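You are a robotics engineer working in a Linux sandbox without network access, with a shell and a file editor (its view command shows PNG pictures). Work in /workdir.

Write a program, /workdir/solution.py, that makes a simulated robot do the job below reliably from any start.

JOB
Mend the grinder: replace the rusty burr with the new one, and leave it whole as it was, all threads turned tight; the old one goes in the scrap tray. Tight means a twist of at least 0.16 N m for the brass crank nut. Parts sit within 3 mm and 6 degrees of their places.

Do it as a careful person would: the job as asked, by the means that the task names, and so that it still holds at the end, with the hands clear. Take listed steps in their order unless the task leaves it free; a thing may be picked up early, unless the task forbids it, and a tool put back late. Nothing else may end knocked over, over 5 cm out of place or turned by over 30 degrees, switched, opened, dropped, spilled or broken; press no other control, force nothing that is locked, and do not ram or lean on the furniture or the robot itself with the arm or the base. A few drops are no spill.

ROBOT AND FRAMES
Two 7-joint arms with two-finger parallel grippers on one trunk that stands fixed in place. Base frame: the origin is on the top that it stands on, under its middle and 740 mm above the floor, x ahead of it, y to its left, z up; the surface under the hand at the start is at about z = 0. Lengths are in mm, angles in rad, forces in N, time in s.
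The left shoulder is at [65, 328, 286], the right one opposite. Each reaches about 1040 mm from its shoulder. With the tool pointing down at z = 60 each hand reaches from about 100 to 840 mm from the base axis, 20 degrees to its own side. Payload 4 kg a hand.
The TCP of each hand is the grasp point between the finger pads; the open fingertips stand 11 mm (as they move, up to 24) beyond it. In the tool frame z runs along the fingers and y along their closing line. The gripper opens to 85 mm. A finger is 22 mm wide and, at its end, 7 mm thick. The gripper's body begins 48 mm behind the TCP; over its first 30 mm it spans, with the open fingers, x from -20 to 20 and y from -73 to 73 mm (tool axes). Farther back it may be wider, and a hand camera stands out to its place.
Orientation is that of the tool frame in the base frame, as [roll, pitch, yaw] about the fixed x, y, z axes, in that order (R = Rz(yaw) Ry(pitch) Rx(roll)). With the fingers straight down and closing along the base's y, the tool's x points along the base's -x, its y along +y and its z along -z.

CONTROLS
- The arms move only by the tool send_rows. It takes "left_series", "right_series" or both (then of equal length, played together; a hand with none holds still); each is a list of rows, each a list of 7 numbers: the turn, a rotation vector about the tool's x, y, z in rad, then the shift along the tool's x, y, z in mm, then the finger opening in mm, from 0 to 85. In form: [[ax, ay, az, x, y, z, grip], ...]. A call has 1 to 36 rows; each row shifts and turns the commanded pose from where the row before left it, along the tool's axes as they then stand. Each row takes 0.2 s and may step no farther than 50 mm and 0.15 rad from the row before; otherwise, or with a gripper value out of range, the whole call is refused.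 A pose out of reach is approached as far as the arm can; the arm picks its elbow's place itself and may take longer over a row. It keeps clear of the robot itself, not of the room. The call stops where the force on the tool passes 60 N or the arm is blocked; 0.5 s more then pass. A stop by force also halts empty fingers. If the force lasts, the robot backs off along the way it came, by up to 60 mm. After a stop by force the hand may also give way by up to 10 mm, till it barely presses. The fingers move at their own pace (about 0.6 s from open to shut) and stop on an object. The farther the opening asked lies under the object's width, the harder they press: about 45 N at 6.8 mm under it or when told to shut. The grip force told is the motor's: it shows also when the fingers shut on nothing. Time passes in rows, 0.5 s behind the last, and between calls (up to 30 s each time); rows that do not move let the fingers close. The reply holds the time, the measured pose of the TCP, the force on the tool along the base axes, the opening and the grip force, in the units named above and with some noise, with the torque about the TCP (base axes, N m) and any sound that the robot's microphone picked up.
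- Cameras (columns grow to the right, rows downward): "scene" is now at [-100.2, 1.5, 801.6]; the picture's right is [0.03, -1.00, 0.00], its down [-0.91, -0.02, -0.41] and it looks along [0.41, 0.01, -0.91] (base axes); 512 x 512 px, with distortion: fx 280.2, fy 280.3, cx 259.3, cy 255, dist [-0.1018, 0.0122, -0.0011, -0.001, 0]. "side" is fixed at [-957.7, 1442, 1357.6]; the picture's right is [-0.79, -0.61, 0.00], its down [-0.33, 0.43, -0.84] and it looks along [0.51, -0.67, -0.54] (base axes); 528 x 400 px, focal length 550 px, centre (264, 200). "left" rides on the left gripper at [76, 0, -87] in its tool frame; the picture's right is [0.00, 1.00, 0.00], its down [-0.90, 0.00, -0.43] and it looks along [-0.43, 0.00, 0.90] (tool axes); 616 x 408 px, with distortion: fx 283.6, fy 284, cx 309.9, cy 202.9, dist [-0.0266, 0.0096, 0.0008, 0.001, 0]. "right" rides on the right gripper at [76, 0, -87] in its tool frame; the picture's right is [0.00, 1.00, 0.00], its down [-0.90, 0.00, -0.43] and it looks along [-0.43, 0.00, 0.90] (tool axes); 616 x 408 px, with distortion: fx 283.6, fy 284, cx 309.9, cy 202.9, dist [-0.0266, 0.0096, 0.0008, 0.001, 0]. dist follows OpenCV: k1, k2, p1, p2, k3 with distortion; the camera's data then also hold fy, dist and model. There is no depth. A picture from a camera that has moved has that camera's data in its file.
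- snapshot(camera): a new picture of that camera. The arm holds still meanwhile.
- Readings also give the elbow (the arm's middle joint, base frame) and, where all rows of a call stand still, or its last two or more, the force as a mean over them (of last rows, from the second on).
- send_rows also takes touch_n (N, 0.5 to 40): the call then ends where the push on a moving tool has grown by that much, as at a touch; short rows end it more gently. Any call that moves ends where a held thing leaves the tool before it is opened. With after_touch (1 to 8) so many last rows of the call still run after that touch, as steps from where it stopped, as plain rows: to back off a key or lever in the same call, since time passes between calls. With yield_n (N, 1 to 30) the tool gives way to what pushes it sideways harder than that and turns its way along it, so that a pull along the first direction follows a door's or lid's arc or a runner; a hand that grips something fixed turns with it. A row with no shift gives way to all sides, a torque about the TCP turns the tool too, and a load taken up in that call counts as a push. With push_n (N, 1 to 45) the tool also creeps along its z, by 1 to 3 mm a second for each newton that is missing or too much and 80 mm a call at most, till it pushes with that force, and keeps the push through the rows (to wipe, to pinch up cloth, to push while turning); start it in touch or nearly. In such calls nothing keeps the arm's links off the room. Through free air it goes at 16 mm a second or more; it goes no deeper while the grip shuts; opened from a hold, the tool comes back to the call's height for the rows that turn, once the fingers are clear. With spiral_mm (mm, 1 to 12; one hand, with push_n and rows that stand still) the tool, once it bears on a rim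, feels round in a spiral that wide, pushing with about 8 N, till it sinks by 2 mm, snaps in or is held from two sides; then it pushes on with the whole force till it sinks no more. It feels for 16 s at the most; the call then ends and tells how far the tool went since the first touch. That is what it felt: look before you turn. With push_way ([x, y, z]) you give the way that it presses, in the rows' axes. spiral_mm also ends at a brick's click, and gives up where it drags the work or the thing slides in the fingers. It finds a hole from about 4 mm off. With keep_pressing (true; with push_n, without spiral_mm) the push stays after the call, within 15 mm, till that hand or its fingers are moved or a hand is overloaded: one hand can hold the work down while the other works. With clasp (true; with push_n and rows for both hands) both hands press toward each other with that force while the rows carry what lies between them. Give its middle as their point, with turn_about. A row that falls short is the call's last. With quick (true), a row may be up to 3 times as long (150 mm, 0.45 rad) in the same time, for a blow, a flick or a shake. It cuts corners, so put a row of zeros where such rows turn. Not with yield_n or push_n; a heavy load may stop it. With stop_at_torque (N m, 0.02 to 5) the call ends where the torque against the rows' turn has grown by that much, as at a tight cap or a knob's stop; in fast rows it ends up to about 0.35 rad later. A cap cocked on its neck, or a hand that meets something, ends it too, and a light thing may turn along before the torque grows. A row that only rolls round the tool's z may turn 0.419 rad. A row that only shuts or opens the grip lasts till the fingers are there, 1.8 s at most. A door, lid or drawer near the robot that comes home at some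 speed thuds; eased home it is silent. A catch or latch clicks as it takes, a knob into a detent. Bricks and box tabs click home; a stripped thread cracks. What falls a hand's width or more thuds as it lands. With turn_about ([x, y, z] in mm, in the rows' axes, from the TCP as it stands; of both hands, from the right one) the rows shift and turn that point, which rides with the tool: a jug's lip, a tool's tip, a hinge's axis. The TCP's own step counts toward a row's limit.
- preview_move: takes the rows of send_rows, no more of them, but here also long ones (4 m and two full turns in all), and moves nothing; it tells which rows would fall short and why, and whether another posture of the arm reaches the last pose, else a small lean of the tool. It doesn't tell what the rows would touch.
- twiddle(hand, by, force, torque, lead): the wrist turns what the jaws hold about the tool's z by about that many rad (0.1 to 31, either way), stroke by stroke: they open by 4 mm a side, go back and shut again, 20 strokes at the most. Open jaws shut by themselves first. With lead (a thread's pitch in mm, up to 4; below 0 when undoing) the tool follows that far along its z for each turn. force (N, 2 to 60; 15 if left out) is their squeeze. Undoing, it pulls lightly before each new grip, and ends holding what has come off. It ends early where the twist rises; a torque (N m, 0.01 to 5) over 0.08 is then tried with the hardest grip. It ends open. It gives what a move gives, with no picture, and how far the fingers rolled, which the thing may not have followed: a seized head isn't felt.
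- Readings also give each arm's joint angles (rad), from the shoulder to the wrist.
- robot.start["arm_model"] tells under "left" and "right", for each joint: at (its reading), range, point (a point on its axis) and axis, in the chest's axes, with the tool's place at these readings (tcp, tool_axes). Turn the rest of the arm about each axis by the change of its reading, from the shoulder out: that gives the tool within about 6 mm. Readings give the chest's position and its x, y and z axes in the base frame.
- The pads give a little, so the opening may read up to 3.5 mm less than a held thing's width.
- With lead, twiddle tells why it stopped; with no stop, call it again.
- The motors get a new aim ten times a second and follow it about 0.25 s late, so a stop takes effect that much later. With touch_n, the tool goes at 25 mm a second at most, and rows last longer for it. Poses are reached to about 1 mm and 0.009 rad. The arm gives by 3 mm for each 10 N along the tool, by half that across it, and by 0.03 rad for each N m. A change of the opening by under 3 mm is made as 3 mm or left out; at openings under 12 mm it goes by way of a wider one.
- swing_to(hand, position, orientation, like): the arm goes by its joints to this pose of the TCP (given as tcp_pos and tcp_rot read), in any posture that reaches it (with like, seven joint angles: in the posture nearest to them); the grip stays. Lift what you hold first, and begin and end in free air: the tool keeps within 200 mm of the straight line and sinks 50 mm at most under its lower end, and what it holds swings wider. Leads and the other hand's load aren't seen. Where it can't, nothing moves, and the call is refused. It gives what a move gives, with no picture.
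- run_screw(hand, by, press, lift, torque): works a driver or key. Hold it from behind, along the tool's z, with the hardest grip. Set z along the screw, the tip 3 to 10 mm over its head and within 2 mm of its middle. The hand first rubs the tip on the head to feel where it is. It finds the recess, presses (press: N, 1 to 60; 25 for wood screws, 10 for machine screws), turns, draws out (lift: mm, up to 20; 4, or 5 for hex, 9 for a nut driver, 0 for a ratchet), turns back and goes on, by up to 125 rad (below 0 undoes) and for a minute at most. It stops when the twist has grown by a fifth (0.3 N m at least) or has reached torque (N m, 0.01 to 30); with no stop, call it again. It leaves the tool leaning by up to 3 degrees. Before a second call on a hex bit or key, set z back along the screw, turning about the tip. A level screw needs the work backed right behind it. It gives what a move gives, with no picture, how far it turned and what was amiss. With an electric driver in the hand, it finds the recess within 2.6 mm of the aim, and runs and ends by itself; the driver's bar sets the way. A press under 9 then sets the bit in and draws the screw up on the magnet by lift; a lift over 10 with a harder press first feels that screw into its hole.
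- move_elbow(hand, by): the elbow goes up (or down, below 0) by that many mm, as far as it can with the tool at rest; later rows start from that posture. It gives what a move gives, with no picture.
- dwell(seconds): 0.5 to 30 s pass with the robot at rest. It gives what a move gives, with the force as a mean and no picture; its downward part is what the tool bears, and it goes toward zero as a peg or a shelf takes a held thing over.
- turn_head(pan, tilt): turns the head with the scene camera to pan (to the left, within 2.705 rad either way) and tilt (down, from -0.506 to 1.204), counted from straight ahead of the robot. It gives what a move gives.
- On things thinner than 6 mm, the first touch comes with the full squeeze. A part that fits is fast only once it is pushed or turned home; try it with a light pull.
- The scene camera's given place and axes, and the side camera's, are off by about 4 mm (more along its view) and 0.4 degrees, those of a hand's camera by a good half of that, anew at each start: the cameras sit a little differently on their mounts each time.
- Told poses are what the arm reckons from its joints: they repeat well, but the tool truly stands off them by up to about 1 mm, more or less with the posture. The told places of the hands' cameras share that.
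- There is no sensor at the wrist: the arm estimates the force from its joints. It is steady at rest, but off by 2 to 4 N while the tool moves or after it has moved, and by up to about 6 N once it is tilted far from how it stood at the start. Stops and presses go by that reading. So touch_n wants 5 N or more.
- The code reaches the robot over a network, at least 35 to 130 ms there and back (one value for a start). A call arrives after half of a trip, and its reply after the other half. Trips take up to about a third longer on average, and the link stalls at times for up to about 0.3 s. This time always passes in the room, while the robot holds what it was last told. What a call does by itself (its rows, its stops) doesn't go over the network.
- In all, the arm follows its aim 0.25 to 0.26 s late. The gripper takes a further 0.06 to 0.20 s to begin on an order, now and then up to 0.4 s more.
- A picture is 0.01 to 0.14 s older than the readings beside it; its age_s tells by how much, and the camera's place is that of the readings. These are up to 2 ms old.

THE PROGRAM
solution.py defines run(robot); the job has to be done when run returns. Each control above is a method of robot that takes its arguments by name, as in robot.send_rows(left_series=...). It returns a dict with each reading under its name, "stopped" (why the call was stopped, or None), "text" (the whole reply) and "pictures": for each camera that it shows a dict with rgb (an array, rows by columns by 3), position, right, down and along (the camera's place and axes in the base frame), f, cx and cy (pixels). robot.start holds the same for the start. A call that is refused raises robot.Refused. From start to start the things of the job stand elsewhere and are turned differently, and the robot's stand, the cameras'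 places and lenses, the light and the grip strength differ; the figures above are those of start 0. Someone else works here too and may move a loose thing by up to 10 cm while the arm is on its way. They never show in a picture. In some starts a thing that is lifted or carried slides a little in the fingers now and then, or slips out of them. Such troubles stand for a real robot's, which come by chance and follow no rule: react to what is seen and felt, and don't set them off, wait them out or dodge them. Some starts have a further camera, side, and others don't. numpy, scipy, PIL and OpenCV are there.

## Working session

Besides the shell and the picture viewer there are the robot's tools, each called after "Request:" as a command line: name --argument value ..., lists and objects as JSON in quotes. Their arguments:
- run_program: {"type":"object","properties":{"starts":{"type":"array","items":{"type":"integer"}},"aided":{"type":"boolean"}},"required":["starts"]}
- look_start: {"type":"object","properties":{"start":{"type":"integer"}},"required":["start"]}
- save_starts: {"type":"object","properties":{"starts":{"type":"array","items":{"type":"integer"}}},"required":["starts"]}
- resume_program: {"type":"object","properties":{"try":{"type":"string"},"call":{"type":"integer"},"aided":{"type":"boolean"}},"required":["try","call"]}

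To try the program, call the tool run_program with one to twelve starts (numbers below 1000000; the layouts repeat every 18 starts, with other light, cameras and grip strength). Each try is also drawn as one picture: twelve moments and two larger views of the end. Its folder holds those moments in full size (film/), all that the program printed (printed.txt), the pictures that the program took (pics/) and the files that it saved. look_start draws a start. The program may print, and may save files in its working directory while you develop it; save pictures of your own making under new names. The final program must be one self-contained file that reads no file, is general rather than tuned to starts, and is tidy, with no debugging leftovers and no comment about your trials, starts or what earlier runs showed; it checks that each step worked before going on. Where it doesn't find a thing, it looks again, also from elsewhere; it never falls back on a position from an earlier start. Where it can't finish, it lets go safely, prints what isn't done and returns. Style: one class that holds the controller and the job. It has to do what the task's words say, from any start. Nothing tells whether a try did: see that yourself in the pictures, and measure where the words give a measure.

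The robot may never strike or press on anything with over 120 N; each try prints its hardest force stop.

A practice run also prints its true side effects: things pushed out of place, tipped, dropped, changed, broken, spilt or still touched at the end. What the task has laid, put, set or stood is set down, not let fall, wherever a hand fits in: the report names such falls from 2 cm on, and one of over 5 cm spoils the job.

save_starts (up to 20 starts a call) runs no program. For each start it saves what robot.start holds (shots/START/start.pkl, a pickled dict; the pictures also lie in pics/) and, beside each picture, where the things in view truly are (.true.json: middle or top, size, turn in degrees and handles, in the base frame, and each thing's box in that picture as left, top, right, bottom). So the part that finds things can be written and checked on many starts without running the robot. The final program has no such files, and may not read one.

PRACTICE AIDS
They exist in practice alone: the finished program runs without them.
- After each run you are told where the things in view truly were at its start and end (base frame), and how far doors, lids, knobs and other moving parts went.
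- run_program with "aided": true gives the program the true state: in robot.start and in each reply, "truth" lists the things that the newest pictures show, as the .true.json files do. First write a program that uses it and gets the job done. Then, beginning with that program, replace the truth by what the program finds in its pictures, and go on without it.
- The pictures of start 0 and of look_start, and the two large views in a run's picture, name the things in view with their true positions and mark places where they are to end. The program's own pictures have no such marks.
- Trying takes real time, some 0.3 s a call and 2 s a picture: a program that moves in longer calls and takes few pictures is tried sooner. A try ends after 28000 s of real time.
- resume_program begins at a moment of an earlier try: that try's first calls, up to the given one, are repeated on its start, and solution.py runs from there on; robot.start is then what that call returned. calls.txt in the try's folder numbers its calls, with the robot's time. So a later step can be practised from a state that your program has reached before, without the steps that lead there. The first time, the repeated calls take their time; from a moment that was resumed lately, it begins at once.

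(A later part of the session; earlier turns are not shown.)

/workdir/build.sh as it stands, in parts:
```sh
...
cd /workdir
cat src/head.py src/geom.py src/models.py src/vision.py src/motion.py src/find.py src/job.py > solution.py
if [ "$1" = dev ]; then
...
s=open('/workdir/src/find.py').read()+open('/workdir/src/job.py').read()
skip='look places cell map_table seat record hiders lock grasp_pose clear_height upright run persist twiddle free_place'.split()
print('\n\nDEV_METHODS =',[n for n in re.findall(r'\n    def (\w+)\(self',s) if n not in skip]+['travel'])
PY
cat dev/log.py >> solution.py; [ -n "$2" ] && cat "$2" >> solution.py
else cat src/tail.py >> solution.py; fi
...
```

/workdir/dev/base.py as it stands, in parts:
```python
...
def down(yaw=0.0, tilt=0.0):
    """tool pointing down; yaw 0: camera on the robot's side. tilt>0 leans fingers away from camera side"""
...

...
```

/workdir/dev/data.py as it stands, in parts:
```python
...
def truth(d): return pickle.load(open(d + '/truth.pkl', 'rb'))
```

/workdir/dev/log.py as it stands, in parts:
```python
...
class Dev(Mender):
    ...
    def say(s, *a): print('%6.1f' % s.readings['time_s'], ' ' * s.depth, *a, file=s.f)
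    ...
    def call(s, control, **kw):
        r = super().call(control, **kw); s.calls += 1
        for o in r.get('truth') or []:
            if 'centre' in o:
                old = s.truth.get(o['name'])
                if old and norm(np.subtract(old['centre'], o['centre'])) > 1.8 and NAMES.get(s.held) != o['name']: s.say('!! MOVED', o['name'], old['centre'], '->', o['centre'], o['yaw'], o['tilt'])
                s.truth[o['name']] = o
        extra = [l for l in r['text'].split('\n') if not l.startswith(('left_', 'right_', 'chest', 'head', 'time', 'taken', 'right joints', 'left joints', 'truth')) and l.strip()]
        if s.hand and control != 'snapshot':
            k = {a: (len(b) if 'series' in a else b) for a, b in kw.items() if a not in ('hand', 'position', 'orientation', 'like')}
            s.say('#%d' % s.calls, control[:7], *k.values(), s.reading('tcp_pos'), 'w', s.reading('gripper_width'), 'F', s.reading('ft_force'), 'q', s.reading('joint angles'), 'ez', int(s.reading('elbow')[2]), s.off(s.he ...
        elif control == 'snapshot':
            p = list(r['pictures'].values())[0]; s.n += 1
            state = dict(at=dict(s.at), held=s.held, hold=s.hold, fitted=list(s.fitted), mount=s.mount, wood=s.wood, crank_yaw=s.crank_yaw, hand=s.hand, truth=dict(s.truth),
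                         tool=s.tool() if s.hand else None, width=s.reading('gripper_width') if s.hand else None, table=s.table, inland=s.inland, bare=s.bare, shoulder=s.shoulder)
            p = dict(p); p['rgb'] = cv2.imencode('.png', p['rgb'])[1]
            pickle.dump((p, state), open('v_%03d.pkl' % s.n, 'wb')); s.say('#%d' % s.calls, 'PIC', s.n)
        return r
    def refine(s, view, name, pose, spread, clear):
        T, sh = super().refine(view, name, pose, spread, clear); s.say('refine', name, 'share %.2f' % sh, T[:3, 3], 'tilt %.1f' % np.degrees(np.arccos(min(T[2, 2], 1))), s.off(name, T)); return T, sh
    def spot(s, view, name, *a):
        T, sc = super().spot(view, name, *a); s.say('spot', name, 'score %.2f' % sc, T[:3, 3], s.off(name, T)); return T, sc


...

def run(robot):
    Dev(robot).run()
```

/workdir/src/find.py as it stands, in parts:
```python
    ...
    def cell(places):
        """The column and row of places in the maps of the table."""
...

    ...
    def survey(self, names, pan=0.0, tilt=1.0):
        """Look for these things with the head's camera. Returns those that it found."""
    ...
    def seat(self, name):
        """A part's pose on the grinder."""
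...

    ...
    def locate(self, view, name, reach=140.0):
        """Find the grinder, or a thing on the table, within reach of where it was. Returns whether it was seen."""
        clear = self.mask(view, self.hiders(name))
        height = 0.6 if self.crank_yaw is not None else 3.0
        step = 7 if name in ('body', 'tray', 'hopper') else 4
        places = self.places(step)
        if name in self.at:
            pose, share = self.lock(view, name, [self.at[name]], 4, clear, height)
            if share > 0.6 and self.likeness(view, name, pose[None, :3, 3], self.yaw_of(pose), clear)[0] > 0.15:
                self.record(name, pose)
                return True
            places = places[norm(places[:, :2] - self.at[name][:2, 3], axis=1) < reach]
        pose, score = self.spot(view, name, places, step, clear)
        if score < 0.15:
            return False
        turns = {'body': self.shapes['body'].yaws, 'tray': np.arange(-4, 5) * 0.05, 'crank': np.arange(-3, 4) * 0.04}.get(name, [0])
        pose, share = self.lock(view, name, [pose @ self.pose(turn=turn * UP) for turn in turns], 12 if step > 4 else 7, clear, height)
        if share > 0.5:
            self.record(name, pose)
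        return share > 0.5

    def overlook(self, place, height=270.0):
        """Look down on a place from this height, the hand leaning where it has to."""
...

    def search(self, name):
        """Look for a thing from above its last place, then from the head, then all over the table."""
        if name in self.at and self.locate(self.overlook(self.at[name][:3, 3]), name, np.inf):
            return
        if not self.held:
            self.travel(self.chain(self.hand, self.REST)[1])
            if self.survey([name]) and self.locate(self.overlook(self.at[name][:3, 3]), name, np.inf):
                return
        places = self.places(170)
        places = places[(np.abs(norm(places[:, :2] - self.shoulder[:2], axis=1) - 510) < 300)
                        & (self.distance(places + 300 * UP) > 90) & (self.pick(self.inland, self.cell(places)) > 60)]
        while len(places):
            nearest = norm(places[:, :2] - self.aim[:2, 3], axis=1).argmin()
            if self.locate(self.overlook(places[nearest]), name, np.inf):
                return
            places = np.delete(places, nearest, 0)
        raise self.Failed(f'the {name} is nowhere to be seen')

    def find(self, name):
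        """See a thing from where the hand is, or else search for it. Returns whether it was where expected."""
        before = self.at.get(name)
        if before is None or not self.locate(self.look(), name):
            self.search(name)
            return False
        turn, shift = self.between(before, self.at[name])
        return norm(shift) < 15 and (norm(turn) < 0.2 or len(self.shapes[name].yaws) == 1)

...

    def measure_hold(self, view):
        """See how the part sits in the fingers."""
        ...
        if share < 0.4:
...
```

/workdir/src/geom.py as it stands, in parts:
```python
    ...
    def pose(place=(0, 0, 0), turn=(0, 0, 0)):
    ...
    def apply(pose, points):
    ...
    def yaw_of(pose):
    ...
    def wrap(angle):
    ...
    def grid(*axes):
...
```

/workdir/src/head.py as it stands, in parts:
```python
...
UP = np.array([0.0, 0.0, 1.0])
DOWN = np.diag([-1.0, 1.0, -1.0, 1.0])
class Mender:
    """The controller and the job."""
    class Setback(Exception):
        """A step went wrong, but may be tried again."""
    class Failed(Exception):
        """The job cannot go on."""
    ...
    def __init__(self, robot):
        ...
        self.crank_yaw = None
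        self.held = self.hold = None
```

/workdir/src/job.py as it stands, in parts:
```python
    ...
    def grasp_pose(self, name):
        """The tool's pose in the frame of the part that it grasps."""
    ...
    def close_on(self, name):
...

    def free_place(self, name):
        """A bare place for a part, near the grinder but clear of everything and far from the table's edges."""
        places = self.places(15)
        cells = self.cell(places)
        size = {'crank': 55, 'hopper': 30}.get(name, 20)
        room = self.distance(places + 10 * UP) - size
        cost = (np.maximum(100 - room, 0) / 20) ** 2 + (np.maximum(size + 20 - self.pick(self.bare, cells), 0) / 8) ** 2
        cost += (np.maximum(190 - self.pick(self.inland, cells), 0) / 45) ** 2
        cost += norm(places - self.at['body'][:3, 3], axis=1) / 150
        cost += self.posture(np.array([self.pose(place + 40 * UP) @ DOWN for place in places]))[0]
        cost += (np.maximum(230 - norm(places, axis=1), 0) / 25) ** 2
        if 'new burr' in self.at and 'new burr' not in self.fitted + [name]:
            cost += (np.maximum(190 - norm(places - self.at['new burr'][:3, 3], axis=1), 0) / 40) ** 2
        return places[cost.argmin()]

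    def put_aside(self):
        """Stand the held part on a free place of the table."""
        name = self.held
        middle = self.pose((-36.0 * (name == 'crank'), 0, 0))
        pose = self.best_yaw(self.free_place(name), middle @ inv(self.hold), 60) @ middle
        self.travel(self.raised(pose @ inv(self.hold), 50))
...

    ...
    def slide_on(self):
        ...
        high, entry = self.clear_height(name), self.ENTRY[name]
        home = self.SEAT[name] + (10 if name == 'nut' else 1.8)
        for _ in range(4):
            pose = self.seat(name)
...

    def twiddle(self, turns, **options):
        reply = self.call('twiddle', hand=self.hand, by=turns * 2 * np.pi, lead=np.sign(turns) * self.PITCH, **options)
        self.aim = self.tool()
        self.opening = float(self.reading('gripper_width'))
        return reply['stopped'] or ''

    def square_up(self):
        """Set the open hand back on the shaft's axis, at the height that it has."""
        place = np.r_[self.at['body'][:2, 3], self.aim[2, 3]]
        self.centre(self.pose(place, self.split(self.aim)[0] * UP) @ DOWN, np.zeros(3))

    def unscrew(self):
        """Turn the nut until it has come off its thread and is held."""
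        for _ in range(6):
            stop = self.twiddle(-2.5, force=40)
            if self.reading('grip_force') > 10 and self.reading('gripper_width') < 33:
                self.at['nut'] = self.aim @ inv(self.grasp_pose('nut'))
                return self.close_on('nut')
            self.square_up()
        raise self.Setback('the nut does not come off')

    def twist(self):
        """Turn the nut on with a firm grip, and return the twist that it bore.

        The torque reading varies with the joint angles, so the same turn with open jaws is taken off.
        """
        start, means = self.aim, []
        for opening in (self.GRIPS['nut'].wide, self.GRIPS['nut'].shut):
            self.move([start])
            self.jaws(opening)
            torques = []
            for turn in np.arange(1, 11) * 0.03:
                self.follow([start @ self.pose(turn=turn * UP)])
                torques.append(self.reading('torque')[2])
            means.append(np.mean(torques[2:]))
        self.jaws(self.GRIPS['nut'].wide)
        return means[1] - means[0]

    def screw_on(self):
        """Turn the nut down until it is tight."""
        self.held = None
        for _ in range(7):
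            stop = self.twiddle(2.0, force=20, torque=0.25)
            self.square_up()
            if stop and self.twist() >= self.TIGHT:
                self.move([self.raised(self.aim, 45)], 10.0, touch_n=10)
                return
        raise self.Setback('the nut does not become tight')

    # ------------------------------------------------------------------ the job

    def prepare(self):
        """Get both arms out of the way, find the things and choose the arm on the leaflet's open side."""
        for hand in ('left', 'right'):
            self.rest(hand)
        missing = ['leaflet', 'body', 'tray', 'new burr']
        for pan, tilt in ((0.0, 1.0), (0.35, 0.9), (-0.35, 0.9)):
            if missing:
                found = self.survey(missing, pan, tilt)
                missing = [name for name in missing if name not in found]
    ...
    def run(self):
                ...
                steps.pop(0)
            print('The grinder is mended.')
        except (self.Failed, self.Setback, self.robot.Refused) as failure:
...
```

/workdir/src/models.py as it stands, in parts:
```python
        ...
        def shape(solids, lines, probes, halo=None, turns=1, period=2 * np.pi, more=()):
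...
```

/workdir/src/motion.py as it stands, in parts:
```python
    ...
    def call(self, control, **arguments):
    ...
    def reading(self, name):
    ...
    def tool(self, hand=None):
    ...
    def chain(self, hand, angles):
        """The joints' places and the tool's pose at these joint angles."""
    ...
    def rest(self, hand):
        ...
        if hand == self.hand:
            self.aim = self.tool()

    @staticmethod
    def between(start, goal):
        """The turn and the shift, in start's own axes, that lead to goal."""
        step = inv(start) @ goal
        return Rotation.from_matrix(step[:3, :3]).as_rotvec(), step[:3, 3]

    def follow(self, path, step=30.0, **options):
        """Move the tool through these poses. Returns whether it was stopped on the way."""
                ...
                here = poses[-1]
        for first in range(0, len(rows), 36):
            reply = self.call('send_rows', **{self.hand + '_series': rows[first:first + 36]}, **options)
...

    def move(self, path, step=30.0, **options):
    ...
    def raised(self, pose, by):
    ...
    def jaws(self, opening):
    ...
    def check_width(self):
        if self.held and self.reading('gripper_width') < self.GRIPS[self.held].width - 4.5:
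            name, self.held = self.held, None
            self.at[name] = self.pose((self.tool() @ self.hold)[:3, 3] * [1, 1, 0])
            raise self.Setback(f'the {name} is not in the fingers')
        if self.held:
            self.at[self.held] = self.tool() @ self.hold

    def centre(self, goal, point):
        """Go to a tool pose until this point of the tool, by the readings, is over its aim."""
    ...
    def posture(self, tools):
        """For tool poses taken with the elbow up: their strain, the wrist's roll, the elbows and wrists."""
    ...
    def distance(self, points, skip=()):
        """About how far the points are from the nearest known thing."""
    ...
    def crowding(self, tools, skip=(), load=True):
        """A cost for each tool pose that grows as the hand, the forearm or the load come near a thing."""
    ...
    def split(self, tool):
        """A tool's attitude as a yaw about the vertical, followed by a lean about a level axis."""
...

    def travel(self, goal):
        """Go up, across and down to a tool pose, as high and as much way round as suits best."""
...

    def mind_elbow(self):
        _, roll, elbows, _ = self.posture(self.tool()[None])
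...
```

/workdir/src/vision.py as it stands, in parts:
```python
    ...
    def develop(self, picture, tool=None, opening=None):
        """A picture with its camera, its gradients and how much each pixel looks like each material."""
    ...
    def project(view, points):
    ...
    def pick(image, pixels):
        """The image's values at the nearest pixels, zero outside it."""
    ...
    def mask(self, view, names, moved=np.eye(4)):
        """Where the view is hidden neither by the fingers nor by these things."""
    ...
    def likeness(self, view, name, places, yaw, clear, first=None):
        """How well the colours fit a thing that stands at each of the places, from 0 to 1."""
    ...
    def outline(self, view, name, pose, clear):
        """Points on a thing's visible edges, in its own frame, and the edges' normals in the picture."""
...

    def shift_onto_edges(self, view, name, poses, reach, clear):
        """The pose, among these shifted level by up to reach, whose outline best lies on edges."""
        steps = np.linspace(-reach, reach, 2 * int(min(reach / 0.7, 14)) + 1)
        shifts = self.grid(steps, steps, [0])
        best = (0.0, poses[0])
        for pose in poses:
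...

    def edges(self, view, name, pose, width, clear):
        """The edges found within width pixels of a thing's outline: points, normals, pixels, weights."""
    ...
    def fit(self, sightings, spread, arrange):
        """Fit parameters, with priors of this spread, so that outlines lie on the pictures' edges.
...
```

Request:
resume_program --try "020_start15" --call 29 --aided true

```text
start 15: the program ran to its end; ended at 303 s after 36 calls; force stops 0; side effects: sm nut is still touched; picture: runs/021_start15/film.png
truly, at the start (base frame, mm): spice grinder body middle [617.0, 143.0, 86.0], turned 172.0 degrees; new burr middle [730.0, -99.0, 11.0], turned -74.0 degrees; copper hopper middle [617.0, 143.0, 105.0], turned 172.0 degrees; grinder crank middle [579.0, 148.0, 162.0], turned 172.0 degrees; brass crank nut middle [617.0, 143.0, 166.0], turned 172.0 degrees; rusty burr middle [617.0, 143.0, 86.0], turned 172.0 degrees; scrap tray top [433.0, 102.0, 4.0], turned 145.0 degrees; spice grinder leaflet middle [428.0, -198.0, 133.0], turned -163.0 degrees; scrap tray middle [433.0, 102.0, 11.0], turned 145.0 degrees
truly, at the end (base frame, mm): spice grinder body middle [617.0, 143.0, 86.0], turned 172.0 degrees; new burr middle [730.0, -99.0, 11.0], turned -74.0 degrees; copper hopper middle [617.0, 143.0, 105.0], turned 172.0 degrees; grinder crank middle [579.0, 148.0, 162.0], turned 172.0 degrees; brass crank nut middle [617.0, 142.0, 181.0], turned 174.0 degrees; rusty burr middle [617.0, 143.0, 86.0], turned 172.0 degrees; scrap tray top [433.0, 102.0, 4.0], turned 145.0 degrees; scrap tray middle [433.0, 102.0, 11.0], turned 145.0 degrees; spice grinder leaflet middle [428.0, -198.0, 133.0], turned -163.0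 degrees
start [616.5 142.8 192. ] [3.14, 0.013, 2.784] w 50.1 F [-0.2 -1.1 -0.4] q7 -2.81 nut [617.0, 143.0, 173.0] y175.0 t0 | body [617.0, 143.0, 86.0] y172.0 t0
est [618.5 142. ]
open  [618.7 141.8 191. ] [3.142, 0.005, 2.784] w 50.1 F [-0.1 -1.3  0.7] q7 -2.813 nut [617.0, 143.0, 173.0] y175.0 t0 | body [617.0, 143.0, 86.0] y172.0 t0
shut  [618.9 141.9 190.7] [3.136, -0.004, 2.784] w 28.9 F [-0.6 -2.   0.3] q7 -2.819 nut [617.0, 143.0, 173.0] y175.0 t0 | body [617.0, 143.0, 86.0] y172.0 t0
open  [618.2 142.  190.9] [3.142, 0.003, 1.218] w 50.4 F [-0.2 -0.7  0.8] q7 -1.41 nut [617.0, 143.0, 173.0] y175.0 t0 | body [617.0, 143.0, 86.0] y172.0 t0
shut  [617.6 142.3 190.9] [-3.136, 0.005, 1.21] w 28.9 F [-2.5 -0.1  0.8] q7 -1.401 nut [617.0, 143.0, 173.0] y174.0 t0 | body [617.0, 143.0, 86.0] y172.0 t0
open  [618.6 141.1 190.2] [3.138, 0.002, -0.35] w 50.4 F [ 0.6 -0.9  0.8] q7 -0.01 nut [617.0, 143.0, 173.0] y174.0 t0 | body [617.0, 143.0, 86.0] y172.0 t0
shut  [618.5 141.8 191.2] [3.14, 0.002, -0.35] w 28.9 F [ 0.5 -0.6  0.6] q7 -0.01 nut [617.0, 142.0, 173.0] y174.0 t0 | body [617.0, 143.0, 86.0] y172.0 t0
open  [618.3 141.7 190.9] [3.138, -0.002, -1.927] w 50.4 F [ 1.1 -2.6 -0.1] q7 1.4 nut [617.0, 142.0, 173.0] y174.0 t0 | body [617.0, 143.0, 86.0] y172.0 t0
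shut  [617.7 142.7 191.2] [3.135, 0.005, -1.925] w 28.9 F [-1.   1.1  1. ] q7 1.396 nut [617.0, 142.0, 173.0] y174.0 t0 | body [617.0, 143.0, 86.0] y172.0 t0
lift [618.7 141.8 192.6] [-3.138, 0.0, -0.356] w 28.9 F [-0.1 -1.5  0.5] q7 -0.007 nut [617.0, 142.0, 175.0] y174.0 t0 | body [617.0, 143.0, 86.0] y172.0 t0
lift [618.5 141.9 193.1] [-3.138, 0.0, -0.356] w 28.9 F [-0.4 -1.4  0.5] q7 -0.007 nut [617.0, 143.0, 176.0] y174.0 t0 | body [617.0, 143.0, 86.0] y172.0 t0
lift [618.6 141.7 195.1] [-3.138, 0.0, -0.356] w 28.9 F [-0.3 -0.9  0.5] q7 -0.007 nut [617.0, 142.0, 178.0] y174.0 t0 | body [617.0, 143.0, 86.0] y172.0 t0
lift [618.4 141.9 196.9] [-3.138, 0.0, -0.356] w 28.9 F [-0.5 -0.4  0.4] q7 -0.007 nut [617.0, 142.0, 179.0] y174.0 t0 | body [617.0, 143.0, 86.0] y172.0 t0
lift [618.2 141.8 198.3] [-3.138, 0.0, -0.356] w 28.9 F [-0.6 -0.4  0.4] q7 -0.007 nut [617.0, 142.0, 181.0] y174.0 t0 | body [617.0, 143.0, 86.0] y172.0 t0
```

```bash
cd /workdir && cat > dev/rep.py <<'E'
import sys, pickle, glob; sys.path.insert(0, '/workdir')
import numpy as np, cv2
src = ''.join(open(f'/workdir/src/{n}.py').read() for n in ('head', 'geom', 'models', 'vision', 'motion', 'find', 'job'))
exec(src)
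np.set_printoptions(precision=1, suppress=True, linewidth=200)
NAMES = {'body': 'spice grinder body', 'tray': 'scrap tray', 'new burr': 'new burr', 'leaflet': 'spice grinder leaflet', 'nut': 'brass crank nut', 'crank': 'grinder crank', 'hopper': 'copper hopper', 'old burr': 'rusty burr'}
MID = {'body': (0, 0, 86), 'tray': (0, 0, 11), 'new burr': (0, 0, 11), 'old burr': (0, 0, 11), 'leaflet': (0, 0, 133), 'nut': (0, 0, 7.5), 'crank': (36, 0, 20), 'hopper': (0, 0, 33)}
class R: pass
_starts = {}
def state(f): return pickle.load(open(f, 'rb'))[1]
def load(f):
    p, st = pickle.load(open(f, 'rb')); p['rgb'] = cv2.imdecode(p['rgb'], 1)
    lay = int(f.split('start')[1].split('/')[0]) % 18
    if lay not in _starts: _starts[lay] = pickle.load(open(f'/workdir/shots/{lay}/start.pkl', 'rb'))
    r = R(); r.start = _starts[lay]; m = Mender(r)
    for k, v in st.items():
        if k not in ('tool', 'width'): setattr(m, k, v)
    hand = p['rgb'].shape[1] != 512
    v = m.develop(p, st['tool'], st['width']) if hand else m.develop(p); v.rgb = p['rgb']; m.aim = st['tool']
    return m, v
def off(m, n, pose=None):
    t = m.truth.get(NAMES[n]); pose = m.at[n] if pose is None else pose
    return m.apply(pose, MID[n]) - t['centre'] if t else np.full(3, np.nan)
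def tilt(T): return np.degrees(np.arccos(min(T[2, 2], 1)))
def draw(m, v, items, centre=None, size=120, s=3, gam=0.7):
    im = ((v.rgb[:, :, ::-1] / 255.) ** gam * 255).astype(np.uint8); im = cv2.resize(im, None, fx=s, fy=s, interpolation=cv2.INTER_CUBIC)
    for n, T in items:
        P, N = m.outline(v, n, T, v.clear)
        for q in m.project(v, m.apply(T, P)): cv2.circle(im, tuple(np.rint((q + .5) * s - .5).astype(int)), 1, (0, 255, 0), -1)
    if centre is not None:
        c = m.project(v, np.array(centre, float)); im = cv2.getRectSubPix(im, (size * s, size * s), tuple((c * s).tolist()))
    return im[::-1, ::-1].copy()
def sheet(ims, cols, f='/tmp/m1.png'):
    ims = list(ims)
    while len(ims) % cols: ims.append(ims[0] * 0)
    cv2.imwrite(f, np.vstack([np.hstack(ims[i:i + cols]) for i in range(0, len(ims), cols)]))
def files(pat): return sorted(glob.glob(f'/workdir/runs/{pat}/v_*.pkl'))
E
python3 - <<'E'
p='/workdir/src/vision.py'; s=open(p).read()
s=s.replace('''    def shift_onto_edges(self, view, name, poses, reach, clear):
        """The pose, among these shifted level by up to reach, whose outline best lies on edges."""
        steps = np.linspace(-reach, reach, 2 * int(min(reach / 0.7, 14)) + 1)
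        shifts = self.grid(steps, steps, [0])
''','''    def shift_onto_edges(self, view, name, poses, reach, clear, plane=np.eye(3)[:2]):
        """The pose, among these shifted by up to reach in a plane, whose outline best lies on edges."""
        steps = np.linspace(-reach, reach, 2 * int(min(reach / 0.7, 14)) + 1)
        shifts = self.grid(steps, steps) @ plane
''')
open(p,'w').write(s)
E
cat > /tmp/t.py <<'E'
exec(open('/workdir/dev/rep.py').read())
ims=[]
for f in files('020_*'):
    st=state(f)
    if not st['held']: continue
    m,v=load(f); n=m.held
    g=m.GRIPS[n]
    exp=v.tool@m.hold
    plane=v.tool[:3,[0,2]].T*[[0.6],[1]]
    T=m.shift_onto_edges(v,n,[m.pose(2*v.tool[:3,2])@exp],5,v.clear,plane)
    tip=v.tool@m.pose((0,0,15)); rel=inv(tip)@T
    x,sh=m.fit([(v,n,v.clear)],[2,0.7,2,0.003,0.03,0.003],lambda x:[tip@m.pose(x[:3],x[3:])@rel])
    T2=tip@m.pose(x[:3],x[3:])@rel
    print(f[-22:-4],n,'share %.2f'%sh[0],'prev',off(m,n,exp),'now',off(m,n,T2),'body',off(m,'body'),'tilt %.1f'%tilt(T2),m.truth[NAMES[n]]['tilt'],'d',(inv(v.tool)@T2)[:3,3]-inv(m.grasp_pose(n))[:3,3])
    if 'start10' in f and len(ims)<8: ims.append(draw(m,v,[(n,T2)],m.apply(T2,MID[n]),170,2))
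sheet(ims,4)
E
python3 /tmp/t.py
```

```text
s/020_start0/v_016 nut share 0.91 prev [-0.3  1.  -0.3] now [ 0.2 -1.9  0.2] body [ 0.8 -1.5 -0.3] tilt 0.3 0 d [-2.8  0.4 -0.6]
s/020_start0/v_019 crank share 0.60 prev [-0.1 -1.9 -0.1] now [ 0.  -1.7 -1.3] body [ 0.5 -1.5 -0.5] tilt 0.6 0 d [0.4 0.2 0.3]
s/020_start0/v_022 hopper share 0.87 prev [ 0.7 -1.9 -1. ] now [ 1.5 -2.9  0.5] body [ 0.7 -1.4 -0.5] tilt 0.7 0 d [ 1.8 -0.2 -1. ]
s/020_start1/v_008 nut share 0.78 prev [ 0.2 -1.1 -0.6] now [ 1.  -0.9  0.8] body [ 1.2 -0.3 -0.2] tilt 0.2 1 d [-0.6 -0.6 -1.5]
s/020_start1/v_011 crank share 0.68 prev [ 0.  -0.7  0.2] now [-0.  -1.   0.2] body [ 0.9 -0.6 -0.1] tilt 2.1 0 d [-0.3 -0.3 -0.7]
s/020_start1/v_014 hopper share 0.84 prev [ 0.6 -0.6  0.1] now [2.2 0.4 1.7] body [ 1.1 -0.6 -0. ] tilt 0.5 0 d [ 2.4 -0.  -2.2]
s/020_start1/v_017 old burr share 0.77 prev [ 0.4 -0.4  0.3] now [ 0.9 -0.2  1.8] body [ 1.2 -0.7 -0.2] tilt 1.3 0 d [ 1.1  0.5 -1. ]
s/020_start1/v_018 old burr share 0.67 prev [ 0.8 -0.8  0.5] now [ 0.8 -0.5  1.4] body [ 1.2 -0.7 -0.2] tilt 1.4 0 d [ 1.   0.4 -0.7]
s/020_start1/v_020 new burr share 0.53 prev [0.6 0.1 0.4] now [1.  0.4 1.3] body [ 1.2 -0.7 -0.2] tilt 1.4 0 d [ 0.7 -0.4 -0.3]
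s/020_start1/v_021 new burr share 0.80 prev [ 0.8 -0.1  0.2] now [1.2 0.1 2.4] body [ 1.2 -0.7 -0.2] tilt 1.1 0 d [ 1.6 -0.5 -1.2]
s/020_start1/v_022 new burr share 0.80 prev [ 0.9 -0.   0.3] now [1.2 0.2 2.6] body [ 1.3 -0.5 -0.1] tilt 1.1 0 d [ 1.6 -0.5 -1.4]
s/020_start1/v_024 hopper share 0.91 prev [ 0.4 -0.6 -0.9] now [ 2.1 -0.3  1.1] body [ 1.3 -0.5 -0. ] tilt 0.4 0 d [ 1.8  0.1 -1.7]
s/020_start1/v_025 hopper share 0.87 prev [1.  0.6 1. ] now [1.6 0.9 1.4] body [ 1.3 -0.5 -0. ] tilt 0.3 0 d [ 1.6  0.1 -1.2]
s/020_start1/v_026 hopper share 0.84 prev [1.1 0.8 0.8] now [1.6 0.9 1.2] body [ 1.  -0.4 -0.2] tilt 0.3 0 d [ 1.6  0.2 -1.2]
s/020_start1/v_029 crank share 0.82 prev [ 1.4 -1.3  0. ] now [ 2.3 -1.1  0.3] body [ 0.9 -0.4 -0.2] tilt 2.8 0 d [-0.5 -0.8  1.3]
s/020_start1/v_030 crank share 0.67 prev [-0.3 -1.5  0.6] now [-0.3 -1.2  1.4] body [ 0.9 -0.4 -0.2] tilt 1.7 0 d [-0.7 -0.5  0.3]
s/020_start1/v_031 crank share 0.67 prev [-0.6 -1.7  0.1] now [-0.3 -1.1  0.8] body [ 0.9 -0.8 -0.1] tilt 2.2 0 d [-1.  -0.3  0.4]
s/020_start1/v_033 nut share 1.00 prev [-0.   0.2 -0. ] now [0.5 0.5 1.5] body [ 1.  -0.6 -0.3] tilt 0.3 0 d [ 0.6  0.3 -1.5]
s/020_start1/v_034 nut share 0.94 prev [-0.3 -1.1  0.2] now [ 0.5 -0.6  0.2] body [ 1.  -0.6 -0.3] tilt 0.1 0 d [ 0.5  0.3 -0.2]
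s/020_start1/v_035 nut share 0.94 prev [ 0.  -0.6 -0.7] now [0.8 0.1 0.2] body [ 1.3 -0.5 -0.3] tilt 0.2 0 d [ 0.5  0.1 -1.1]
/020_start10/v_008 nut share 0.89 prev [ 0.  -0.2  1.1] now [ 0.1 -0.6 -0.4] body [-0.3 -1.3 -0.6] tilt 0.2 0 d [-0.1 -0.5  1.4]
/020_start10/v_011 crank share 0.70 prev [-0.6  0.3 -0.6] now [ 0.1 -0.2 -2.3] body [-0.5 -1.2 -0.9] tilt 0.3 0 d [-0.3 -0.4  1.3]
/020_start10/v_014 hopper share 0.85 prev [-0.4 -0.5 -0.5] now [ 1.2 -0.2  1.4] body [-0.3 -1.1 -0.6] tilt 0.6 0 d [ 2.2 -0.  -1.5]
/020_start10/v_017 old burr share 0.78 prev [ 0.6  0.2 -0.8] now [ 0.4 -0.1  0.7] body [ 0.1 -0.8 -0.6] tilt 0.5 0 d [ 0.8  0.4 -0.9]
/020_start10/v_018 old burr share 0.83 prev [-0.1 -0.1 -0.6] now [-0.2 -0.5  0.6] body [ 0.1 -0.8 -0.6] tilt 2.3 0 d [ 0.3  0.6 -1.3]
/020_start10/v_019 old burr share 0.76 prev [ 0.1  0.2 -0.5] now [-0.5  0.   0.5] body [ 0.1 -0.8 -0.6] tilt 1.4 0 d [-0.   0.1 -1.3]
/020_start10/v_021 new burr share 0.77 prev [-0.5 -0.7  0.3] now [-0.6 -0.7  0.7] body [ 0.1 -0.8 -0.6] tilt 0.0 0 d [ 0.5 -0.1 -0.2]
/020_start10/v_022 new burr share 0.77 prev [-1.3  0.5  4.2] now [ 0.2 -0.6  1.8] body [ 0.1 -0.8 -0.6] tilt 2.1 2 d [-0.1  0.2  2.8]
/020_start10/v_023 new burr share 0.72 prev [-1.   0.5  4.2] now [ 0.5 -0.9  1.8] body [-0.1 -0.9 -0.5] tilt 1.0 1 d [0.  0.4 2.9]
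/020_start10/v_024 new burr share 0.80 prev [ 0.5 -0.2  3.2] now [ 0.5 -0.4  1.2] body [-0.1 -1.2 -0.7] tilt 1.2 0 d [0.5 0.6 3. ]
/020_start10/v_025 new burr share 0.76 prev [ 0.1 -0.8  3.2] now [-0.4 -0.4  1.1] body [ 0.1 -1.  -0.6] tilt 1.2 0 d [0.1 0.6 2.9]
/020_start10/v_026 new burr share 0.77 prev [-0.2 -0.9  2.9] now [-0.3 -0.4  1.3] body [-0.2 -1.  -0.9] tilt 1.8 1 d [0.2 0.5 2.6]
/020_start10/v_027 new burr share 0.81 prev [ 0.6 -1.   3.4] now [ 0.2 -0.9  1.6] body [-0.3 -0.8 -0.8] tilt 1.1 0 d [-0.2  0.7  2.7]
/020_start10/v_028 new burr share 0.80 prev [ 0.8 -1.1  3.2] now [ 0.3 -0.9  1.5] body [-0.3 -1.2 -0.7] tilt 1.3 0 d [-0.2  0.6  2.6]
/020_start15/v_010 nut share 0.93 prev [-1.7  1.   0.5] now [ 1.6 -0.2  1.1] body [ 1.6 -1.  -0.4] tilt 0.7 1 d [-3.5 -0.3 -0.8]
/020_start15/v_013 crank share 0.55 prev [ 2.7  0.  -0.3] now [ 1.2 -0.4 -4.2] body [ 1.8 -1.1 -0.5] tilt 0.4 0 d [-1.8  0.6  3.3]
/020_start15/v_016 hopper share 0.85 prev [ 1.7 -0.5 -0.4] now [ 2.8 -1.3  1. ] body [ 1.7 -1.  -0.3] tilt 0.6 0 d [ 1.8  0.4 -1.3]
```

View /tmp/m1.png

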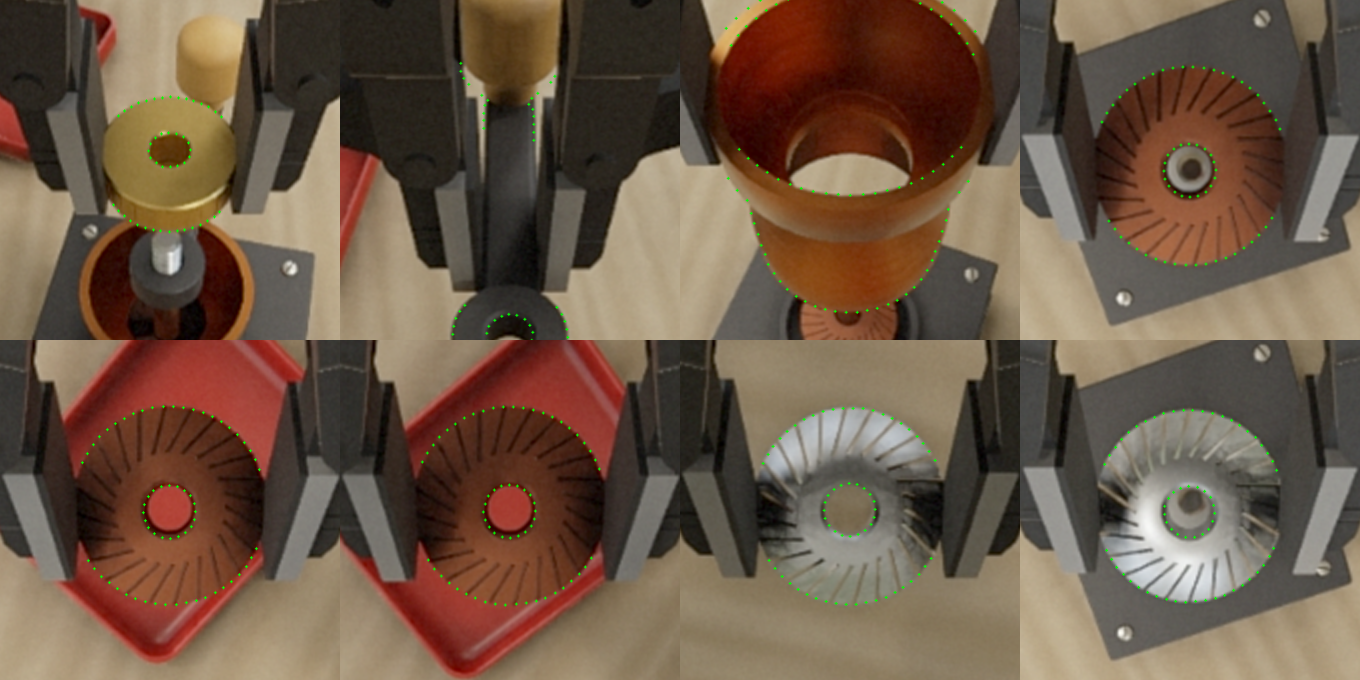

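```bash
cd /workdir && grep -l preview runs/*/solution.py | head; grep -h -i -e "preview" -e "fall short" -e "would" runs/00*/printed.txt runs/01[0-8]*/printed.txt | cut -c1-300 | sort | uniq | head -10
```

```text
runs/006_start0/solution.py
runs/006_start1/solution.py
left hand would fall short: row 4 (row 4: joint 4 at its end (1 is at the shoulder); short by 84.0 mm and 0.0 rad; no clear posture reaches the last pose from here; it does with the tool turned by [0.0, -0.524, 0.0] rad about the base axes)
right hand would fall short: row 2, 3, 4 (row 2: joint 4 at its end (1 is at the shoulder); short by 95.0 mm and 0.0 rad; no clear posture reaches the last pose from here)
```

```bash
cd /workdir && python3 - <<'E'
def sub(p, a, b):
    s=open(p).read(); assert a in s, (p, a[:60]); open(p,'w').write(s.replace(a,b))
def cut(p, start, end, new):
    s=open(p).read(); i=s.index(start); j=s.index(end,i) if end else len(s); open(p,'w').write(s[:i]+new+s[j:])
M='src/motion.py'; F='src/find.py'; J='src/job.py'
cut(M,'    def follow(self','        for first in range(0, len(rows), 36):','''    def rows(self, path, step, turn_step=0.145):
        """The rows that lead from the present aim through these poses, and the pose after each row."""
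        rows, poses = [], [self.aim]
        for goal in path:
            start, (turn, shift) = poses[-1], self.between(poses[-1], goal)
            count = int(np.ceil(max(norm(shift) / step, norm(turn) / turn_step, 1)))
            for share in np.arange(1, count + 1) / count:
                poses.append(start @ self.pose(shift * share, turn * share))
                rows.append(np.r_[(*self.between(*poses[-2:]), self.opening)].tolist())
        return rows, poses[1:]

    def reachable(self, path):
        """Whether the arm could follow this path all the way."""
        path = [path[0], *path[1:-2:1 + len(path) // 30], *path[-2:]]
        reply = self.robot.preview_move(**{self.hand + '_series': self.rows(path, 900.0, 3.0)[0]})
        return 'hand would fall short' not in reply['text']

    def follow(self, path, step=30.0, **options):
        """Move the tool through these poses. Returns whether it was stopped on the way."""
        rows, poses = self.rows(path, step)
''')
cut(M,'    def travel(self','    def mind_elbow','''    def routes(self, goal):
        """Ways up, across and down to a tool pose, at several heights and either way round, the best first."""
        start = self.aim
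        (yaw, lean), (end_yaw, end_lean) = self.split(start), self.split(goal)
        lowest = min(max(start[2, 3], goal[2, 3]), self.CLEAR)
        side = np.sign(self.shoulder[1])
        rolled = -side * self.reading('joint angles')[6]
        routes = []
        for sweep in self.wrap(end_yaw - yaw) + 2 * np.pi * np.arange(-1, 2):
            count = max(norm(goal[:2, 3] - start[:2, 3]) / 30, abs(sweep) / 0.14, norm(end_lean - lean) / 0.1)
            level = np.array([self.pose((start[:3, 3] + share * (goal[:3, 3] - start[:3, 3])) * [1, 1, 0],
                                        lean + share * (end_lean - lean))
                              @ self.pose(turn=(yaw + share * sweep) * UP) @ DOWN
                              for share in np.linspace(0, 1, 2 + int(count))])
            for height in [lowest] + [z for z in (140, 190, 240, 270, 300, 350, 400) if z > lowest]:
                across = self.raised(level, height)
                strain, roll, _, _ = self.posture(across)
                roll = np.unwrap(roll)
                roll = np.abs(roll + 2 * np.pi * np.round((rolled - roll[0]) / (2 * np.pi)) + 0.12 * side)
                wound = max(roll.max() - max(np.pi, roll[0]), 0)
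                cost = strain.max() + 2 * self.crowding(across).max() + 300 * wound + height / 200 + abs(sweep) / 10
                routes.append((cost, [*across, goal]))
        routes.sort(key=lambda route: route[0])
        return [route for cost, route in routes[:5] if cost < routes[0][0] + 12]

    def travel(self, goal):
        """Go to a tool pose by the best way that the arm can follow; it feels its way down."""
        for route in self.routes(goal):
            if self.reachable(route):
                break
        else:
            self.awkward.append(goal[:3, 3] * [1, 1, 0])
            raise self.Setback('the arm finds no way to its aim')
        self.move([*route[:-1], self.raised(goal, max(min(route[-2][2, 3], self.CLEAR) - goal[2, 3], 0))], 32.0)
        self.mind_elbow()
        if self.aim[2, 3] > goal[2, 3] + 3:
            self.move([goal], 10.0, touch_n=12)

''')
sub('src/head.py',"        self.held = self.hold = None\n","        self.held = self.hold = None\n        self.awkward = []\n")
sub(F,'''            if share > 0.6 and self.likeness(view, name, pose[None, :3, 3], self.yaw_of(pose), clear)[0] > 0.15:''',
'''            if share > 0.8 or share > 0.55 and self.likeness(view, name, pose[None, :3, 3], self.yaw_of(pose), clear)[0] > 0.1:''')
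sub(F,"        if score < 0.15:\n","        if score < 0.08:\n")
cut(F,'    def measure_hold',None,'''    def fit_hold(self, view, pose, spread):
        """The held part's pose from its edges; spread bounds its shifts and turns at the fingertips."""
        tips = view.tool @ self.pose(15 * UP)
        x, shares = self.fit([(view, self.held, view.clear)], spread, lambda x: [tips @ self.pose(x[:3], x[3:]) @ inv(tips) @ pose])
        return tips @ self.pose(x[:3], x[3:]) @ inv(tips) @ pose, shares[0]

    def measure_hold(self, view):
        """See how the part sits in the fingers: as deep as it did, unless it has clearly slid."""
        name, expected = self.held, view.tool @ self.hold
        across, along = view.tool[:3, 0], view.tool[:3, 2]
        near = self.shift_onto_edges(view, name, [expected], 3.5, view.clear, np.array([across, 0.2 * view.tool[:3, 1]]))
        far = self.shift_onto_edges(view, name, [self.pose(2 * along) @ expected], 6, view.clear, np.array([0.5 * across, along]))
        pose, share = self.fit_hold(view, near, [1.5, 0.7, 0.2, 0.002, 0.01, 0.002])
        slid, better = self.fit_hold(view, far, [1.5, 0.7, 2.0, 0.002, 0.02, 0.002])
        if abs((slid[:3, 3] - expected[:3, 3]) @ along + 0.8) > 2.2 and better > share + 0.1:
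            pose, share = slid, better
        if share < 0.4:
            raise self.Setback(f'the {name} does not sit in the fingers as it should')
        self.hold = inv(view.tool) @ pose
        self.at[name] = pose

''')
cut(F,'    def search(self','    def find(self','''    def glance(self, name, place):
        """Look for a thing from above a place, if the arm gets there."""
        try:
            return self.locate(self.overlook(place), name, np.inf)
        except self.Setback:
            if self.readings['stopped'] or self.lost:
                raise
            return False

    def search(self, name):
        """Look for a thing from above its last place, then from the head, then all over the table."""
        if name in self.at and self.glance(name, self.at[name][:3, 3]):
            return
        if not self.held:
            self.travel(self.chain(self.hand, self.REST)[1])
            if self.survey([name]) and self.glance(name, self.at[name][:3, 3]):
                return
        places = self.places(170)
        places = places[(np.abs(norm(places[:, :2] - self.shoulder[:2], axis=1) - 510) < 300)
                        & (self.distance(places + 300 * UP) > 90) & (self.pick(self.inland, self.cell(places)) > 60)]
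        while len(places):
            nearest = norm(places[:, :2] - self.aim[:2, 3], axis=1).argmin()
            if self.glance(name, places[nearest]):
                return
            places = np.delete(places, nearest, 0)
        raise self.Failed(f'the {name} is nowhere to be seen')

''')
sub('src/head.py',"        self.held = self.hold = None\n","        self.held = self.hold = self.lost = None\n")
sub(M,'''            name, self.held = self.held, None
            self.at[name] = self.pose((self.tool() @ self.hold)[:3, 3] * [1, 1, 0])
            raise self.Setback(f'the {name} is not in the fingers')
''','''            self.lost, self.held = self.held, None
            self.at[self.lost] = self.pose(self.at[self.lost][:3, 3] * [1, 1, 0])
            raise self.Setback(f'the {self.lost} has slipped out of the fingers')
''')
cut(J,'    def free_place','    def put_aside','''    def free_place(self, name):
        """A bare place for a part, near the grinder but clear of everything and far from the table's edges."""
        places = self.places(15)
        cells = self.cell(places)
        size = {'crank': 55, 'hopper': 30}.get(name, 20)
        room = self.distance(places + 10 * UP) - size
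        cost = (np.maximum(85 - room, 0) / 20) ** 2 + (np.maximum(size + 20 - self.pick(self.bare, cells), 0) / 8) ** 2
        cost += (np.maximum(160 - self.pick(self.inland, cells), 0) / 40) ** 2
        cost += norm(places - self.at['body'][:3, 3], axis=1) / 120
        cost += (np.maximum(230 - norm(places, axis=1), 0) / 25) ** 2
        for height in (40, self.CLEAR):
            cost += self.posture(np.array([self.pose(place + height * UP) @ DOWN for place in places]))[0]
        for height in (300, 450, 600):
            cost += (np.maximum(150 - self.distance(places + height * UP), 0) / 25) ** 2
        shunned = self.awkward + [self.at[other][:3, 3] for other in ['new burr'] if other in self.at and other not in self.fitted + [name]]
        for place in shunned:
            cost += (np.maximum(170 - norm(places - place, axis=1), 0) / 40) ** 2
        return places[cost.argmin()]

''')
sub(J,"        home = self.SEAT[name] + (10 if name == 'nut' else 1.8)\n","        home = self.SEAT[name] + {'nut': 11, 'hopper': 3}.get(name, 6)\n")
cut(J,'    def twiddle','    def twist','''    def twiddle(self, turns, **options):
        """Turn the nut, from the roll that leaves the wrist most room. Returns why it stopped, if it did."""
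        self.square_up(np.sign(turns) * np.pi / 2)
        reply = self.call('twiddle', hand=self.hand, by=turns * 2 * np.pi, lead=np.sign(turns) * self.PITCH, **options)
        self.aim = self.tool()
        self.opening = float(self.reading('gripper_width'))
        return reply['stopped'] or ''

    def square_up(self, roll):
        """Set the open hand upright on the shaft's axis, at the height that it has and with this roll."""
        self.jaws(self.GRIPS['nut'].wide)
        place, yaw = np.r_[self.at['body'][:2, 3], self.aim[2, 3]], self.split(self.aim)[0]
        sweep = roll - self.posture(self.aim[None])[1][0]
        path = [self.pose(place, (yaw + share * sweep) * UP) @ DOWN for share in (0.25, 0.5, 0.75, 1)]
        self.move(path)
        self.centre(path[-1], np.zeros(3))

    def comes_off(self):
        """Grip the nut and pull lightly. Returns whether it followed."""
        self.at['nut'] = self.aim @ inv(self.grasp_pose('nut'))
        self.close_on('nut')
        start, load = self.aim, self.reading('ft_force')[2]
        for rise in (1.0, 2.0, 3.0, 4.0):
            self.follow([self.raised(start, rise)])
            if load - self.reading('ft_force')[2] > 3.5:
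                self.held = None
                self.jaws(self.GRIPS['nut'].wide)
                self.move([start])
                return False
        return True

    def unscrew(self):
        """Turn the nut until it has come off its thread and is held."""
        for turns in (4.0, 3.5, 1.5, 1.5, 1.5):
            self.twiddle(-turns, force=40)
            if self.reading('grip_force') > 10 and self.reading('gripper_width') < 33:
                self.at['nut'] = self.aim @ inv(self.grasp_pose('nut'))
                return self.close_on('nut')
            if turns < 4:
                self.square_up(0.0)
                if self.comes_off():
                    return
        raise self.Setback('the nut does not come off')

''')
cut(J,'    def screw_on','    # ------------------------------------------------------------------ the job','''    def screw_on(self):
        """Turn the nut down until it is tight."""
        self.held = None
        for turns in (4.0, 4.0, 2.0, 2.0):
            if self.twiddle(turns, force=20, torque=0.25):
                self.square_up(0.0)
                if self.twist() >= self.TIGHT:
                    self.move([self.raised(self.aim, 45)], 10.0, touch_n=10)
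                    return
        raise self.Setback('the nut does not become tight')

    def inspect(self):
        view = self.overlook(self.at['body'][:3, 3], 235)
        self.locate(view, 'body')
        sagging = [self.seat('crank') @ self.pose(turn=yaw * UP) @ self.pose(turn=(0, self.SAG, 0)) for yaw in np.arange(-15, 16) * 0.03]
        clear = self.mask(view, ['nut'])
        crank = self.shift_onto_edges(view, 'crank', sagging, 0.7, clear)
        crank, share = self.refine(view, 'crank', crank, [0.2, 0.2, 0.3, 0.005, 0.02, 0.05], clear)
        print('crank off by', np.degrees(self.wrap(self.yaw_of(crank) - self.yaw_of(self.seat('crank')))).round(1), 'tilt', np.degrees(np.arccos(crank[2, 2])).round(1), share.round(2))

''')
sub(J,"""        self.aim = self.tool()
        self.follow([self.raised(self.aim, max(240 - self.aim[2, 3], 0))], 8.0, touch_n=15)
""","""        self.aim = self.tool()
        self.follow([self.raised(self.aim, max(240 - self.aim[2, 3], 0))], 8.0, touch_n=15)
        if self.lost:
            name, self.lost = self.lost, None
            self.jaws(85)
            self.search(name)
""")
sub(J,"""            print('The grinder is mended.')""","""            self.inspect()
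            print('The grinder is mended.')""")
# dev log
D='dev/log.py'
sub(D,"        extra = [l for l","""        if s.held and control != 'snapshot' and NAMES[s.held] in s.truth and any(o['name'] == NAMES[s.held] for o in r.get('truth') or []):
            t = s.truth[NAMES[s.held]]; rel = s.apply(inv(s.tool()), t['centre']); old = getattr(s, 'rel', None)
            if old and old[0] == s.held and norm(rel - old[1]) > 2.3: s.say('!! SLID', s.held, old[1], '->', rel, 'true', t['centre'], t['yaw'], t['tilt'])
            s.rel = (s.held, rel)
        elif not s.held: s.rel = None
        extra = [l for l""")
sub(D,"if old and norm(np.subtract(old['centre'], o['centre'])) > 1.8 and NAMES.get(s.held) != o['name']:","if old and norm(np.subtract(old['centre'], o['centre'])) > 1.8 and NAMES.get(s.held) != o['name'] and not (control == 'twiddle' and 'nut' in o['name']):")
sub(D,"def run(robot):\n    Dev(robot).run()","def run(robot):\n    m = Dev(robot); m.run()\n    for o in m.truth.values(): m.say('END', o['name'], o['centre'], o['yaw'], o['tilt'])")
sub(D,"    def spot(s,","""    def fit_hold(s, view, pose, spread):
        T, sh = super().fit_hold(view, pose, spread); s.say('fit_hold', 'share %.2f' % sh, (inv(view.tool) @ T)[:3, 3], 'tilt %.1f' % np.degrees(np.arccos(min(T[2, 2], 1))), s.off(s.held, T)); return T, sh
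    def reachable(s, path):
        ok = super().reachable(path)
        if not ok: s.say('! unreachable', path[0][:3, 3], path[-1][:3, 3])
        return ok
    def spot(s,""")
sub('build.sh',"free_place'","free_place fit_hold'")
E
./build.sh dev
```

```text
(no output)
```

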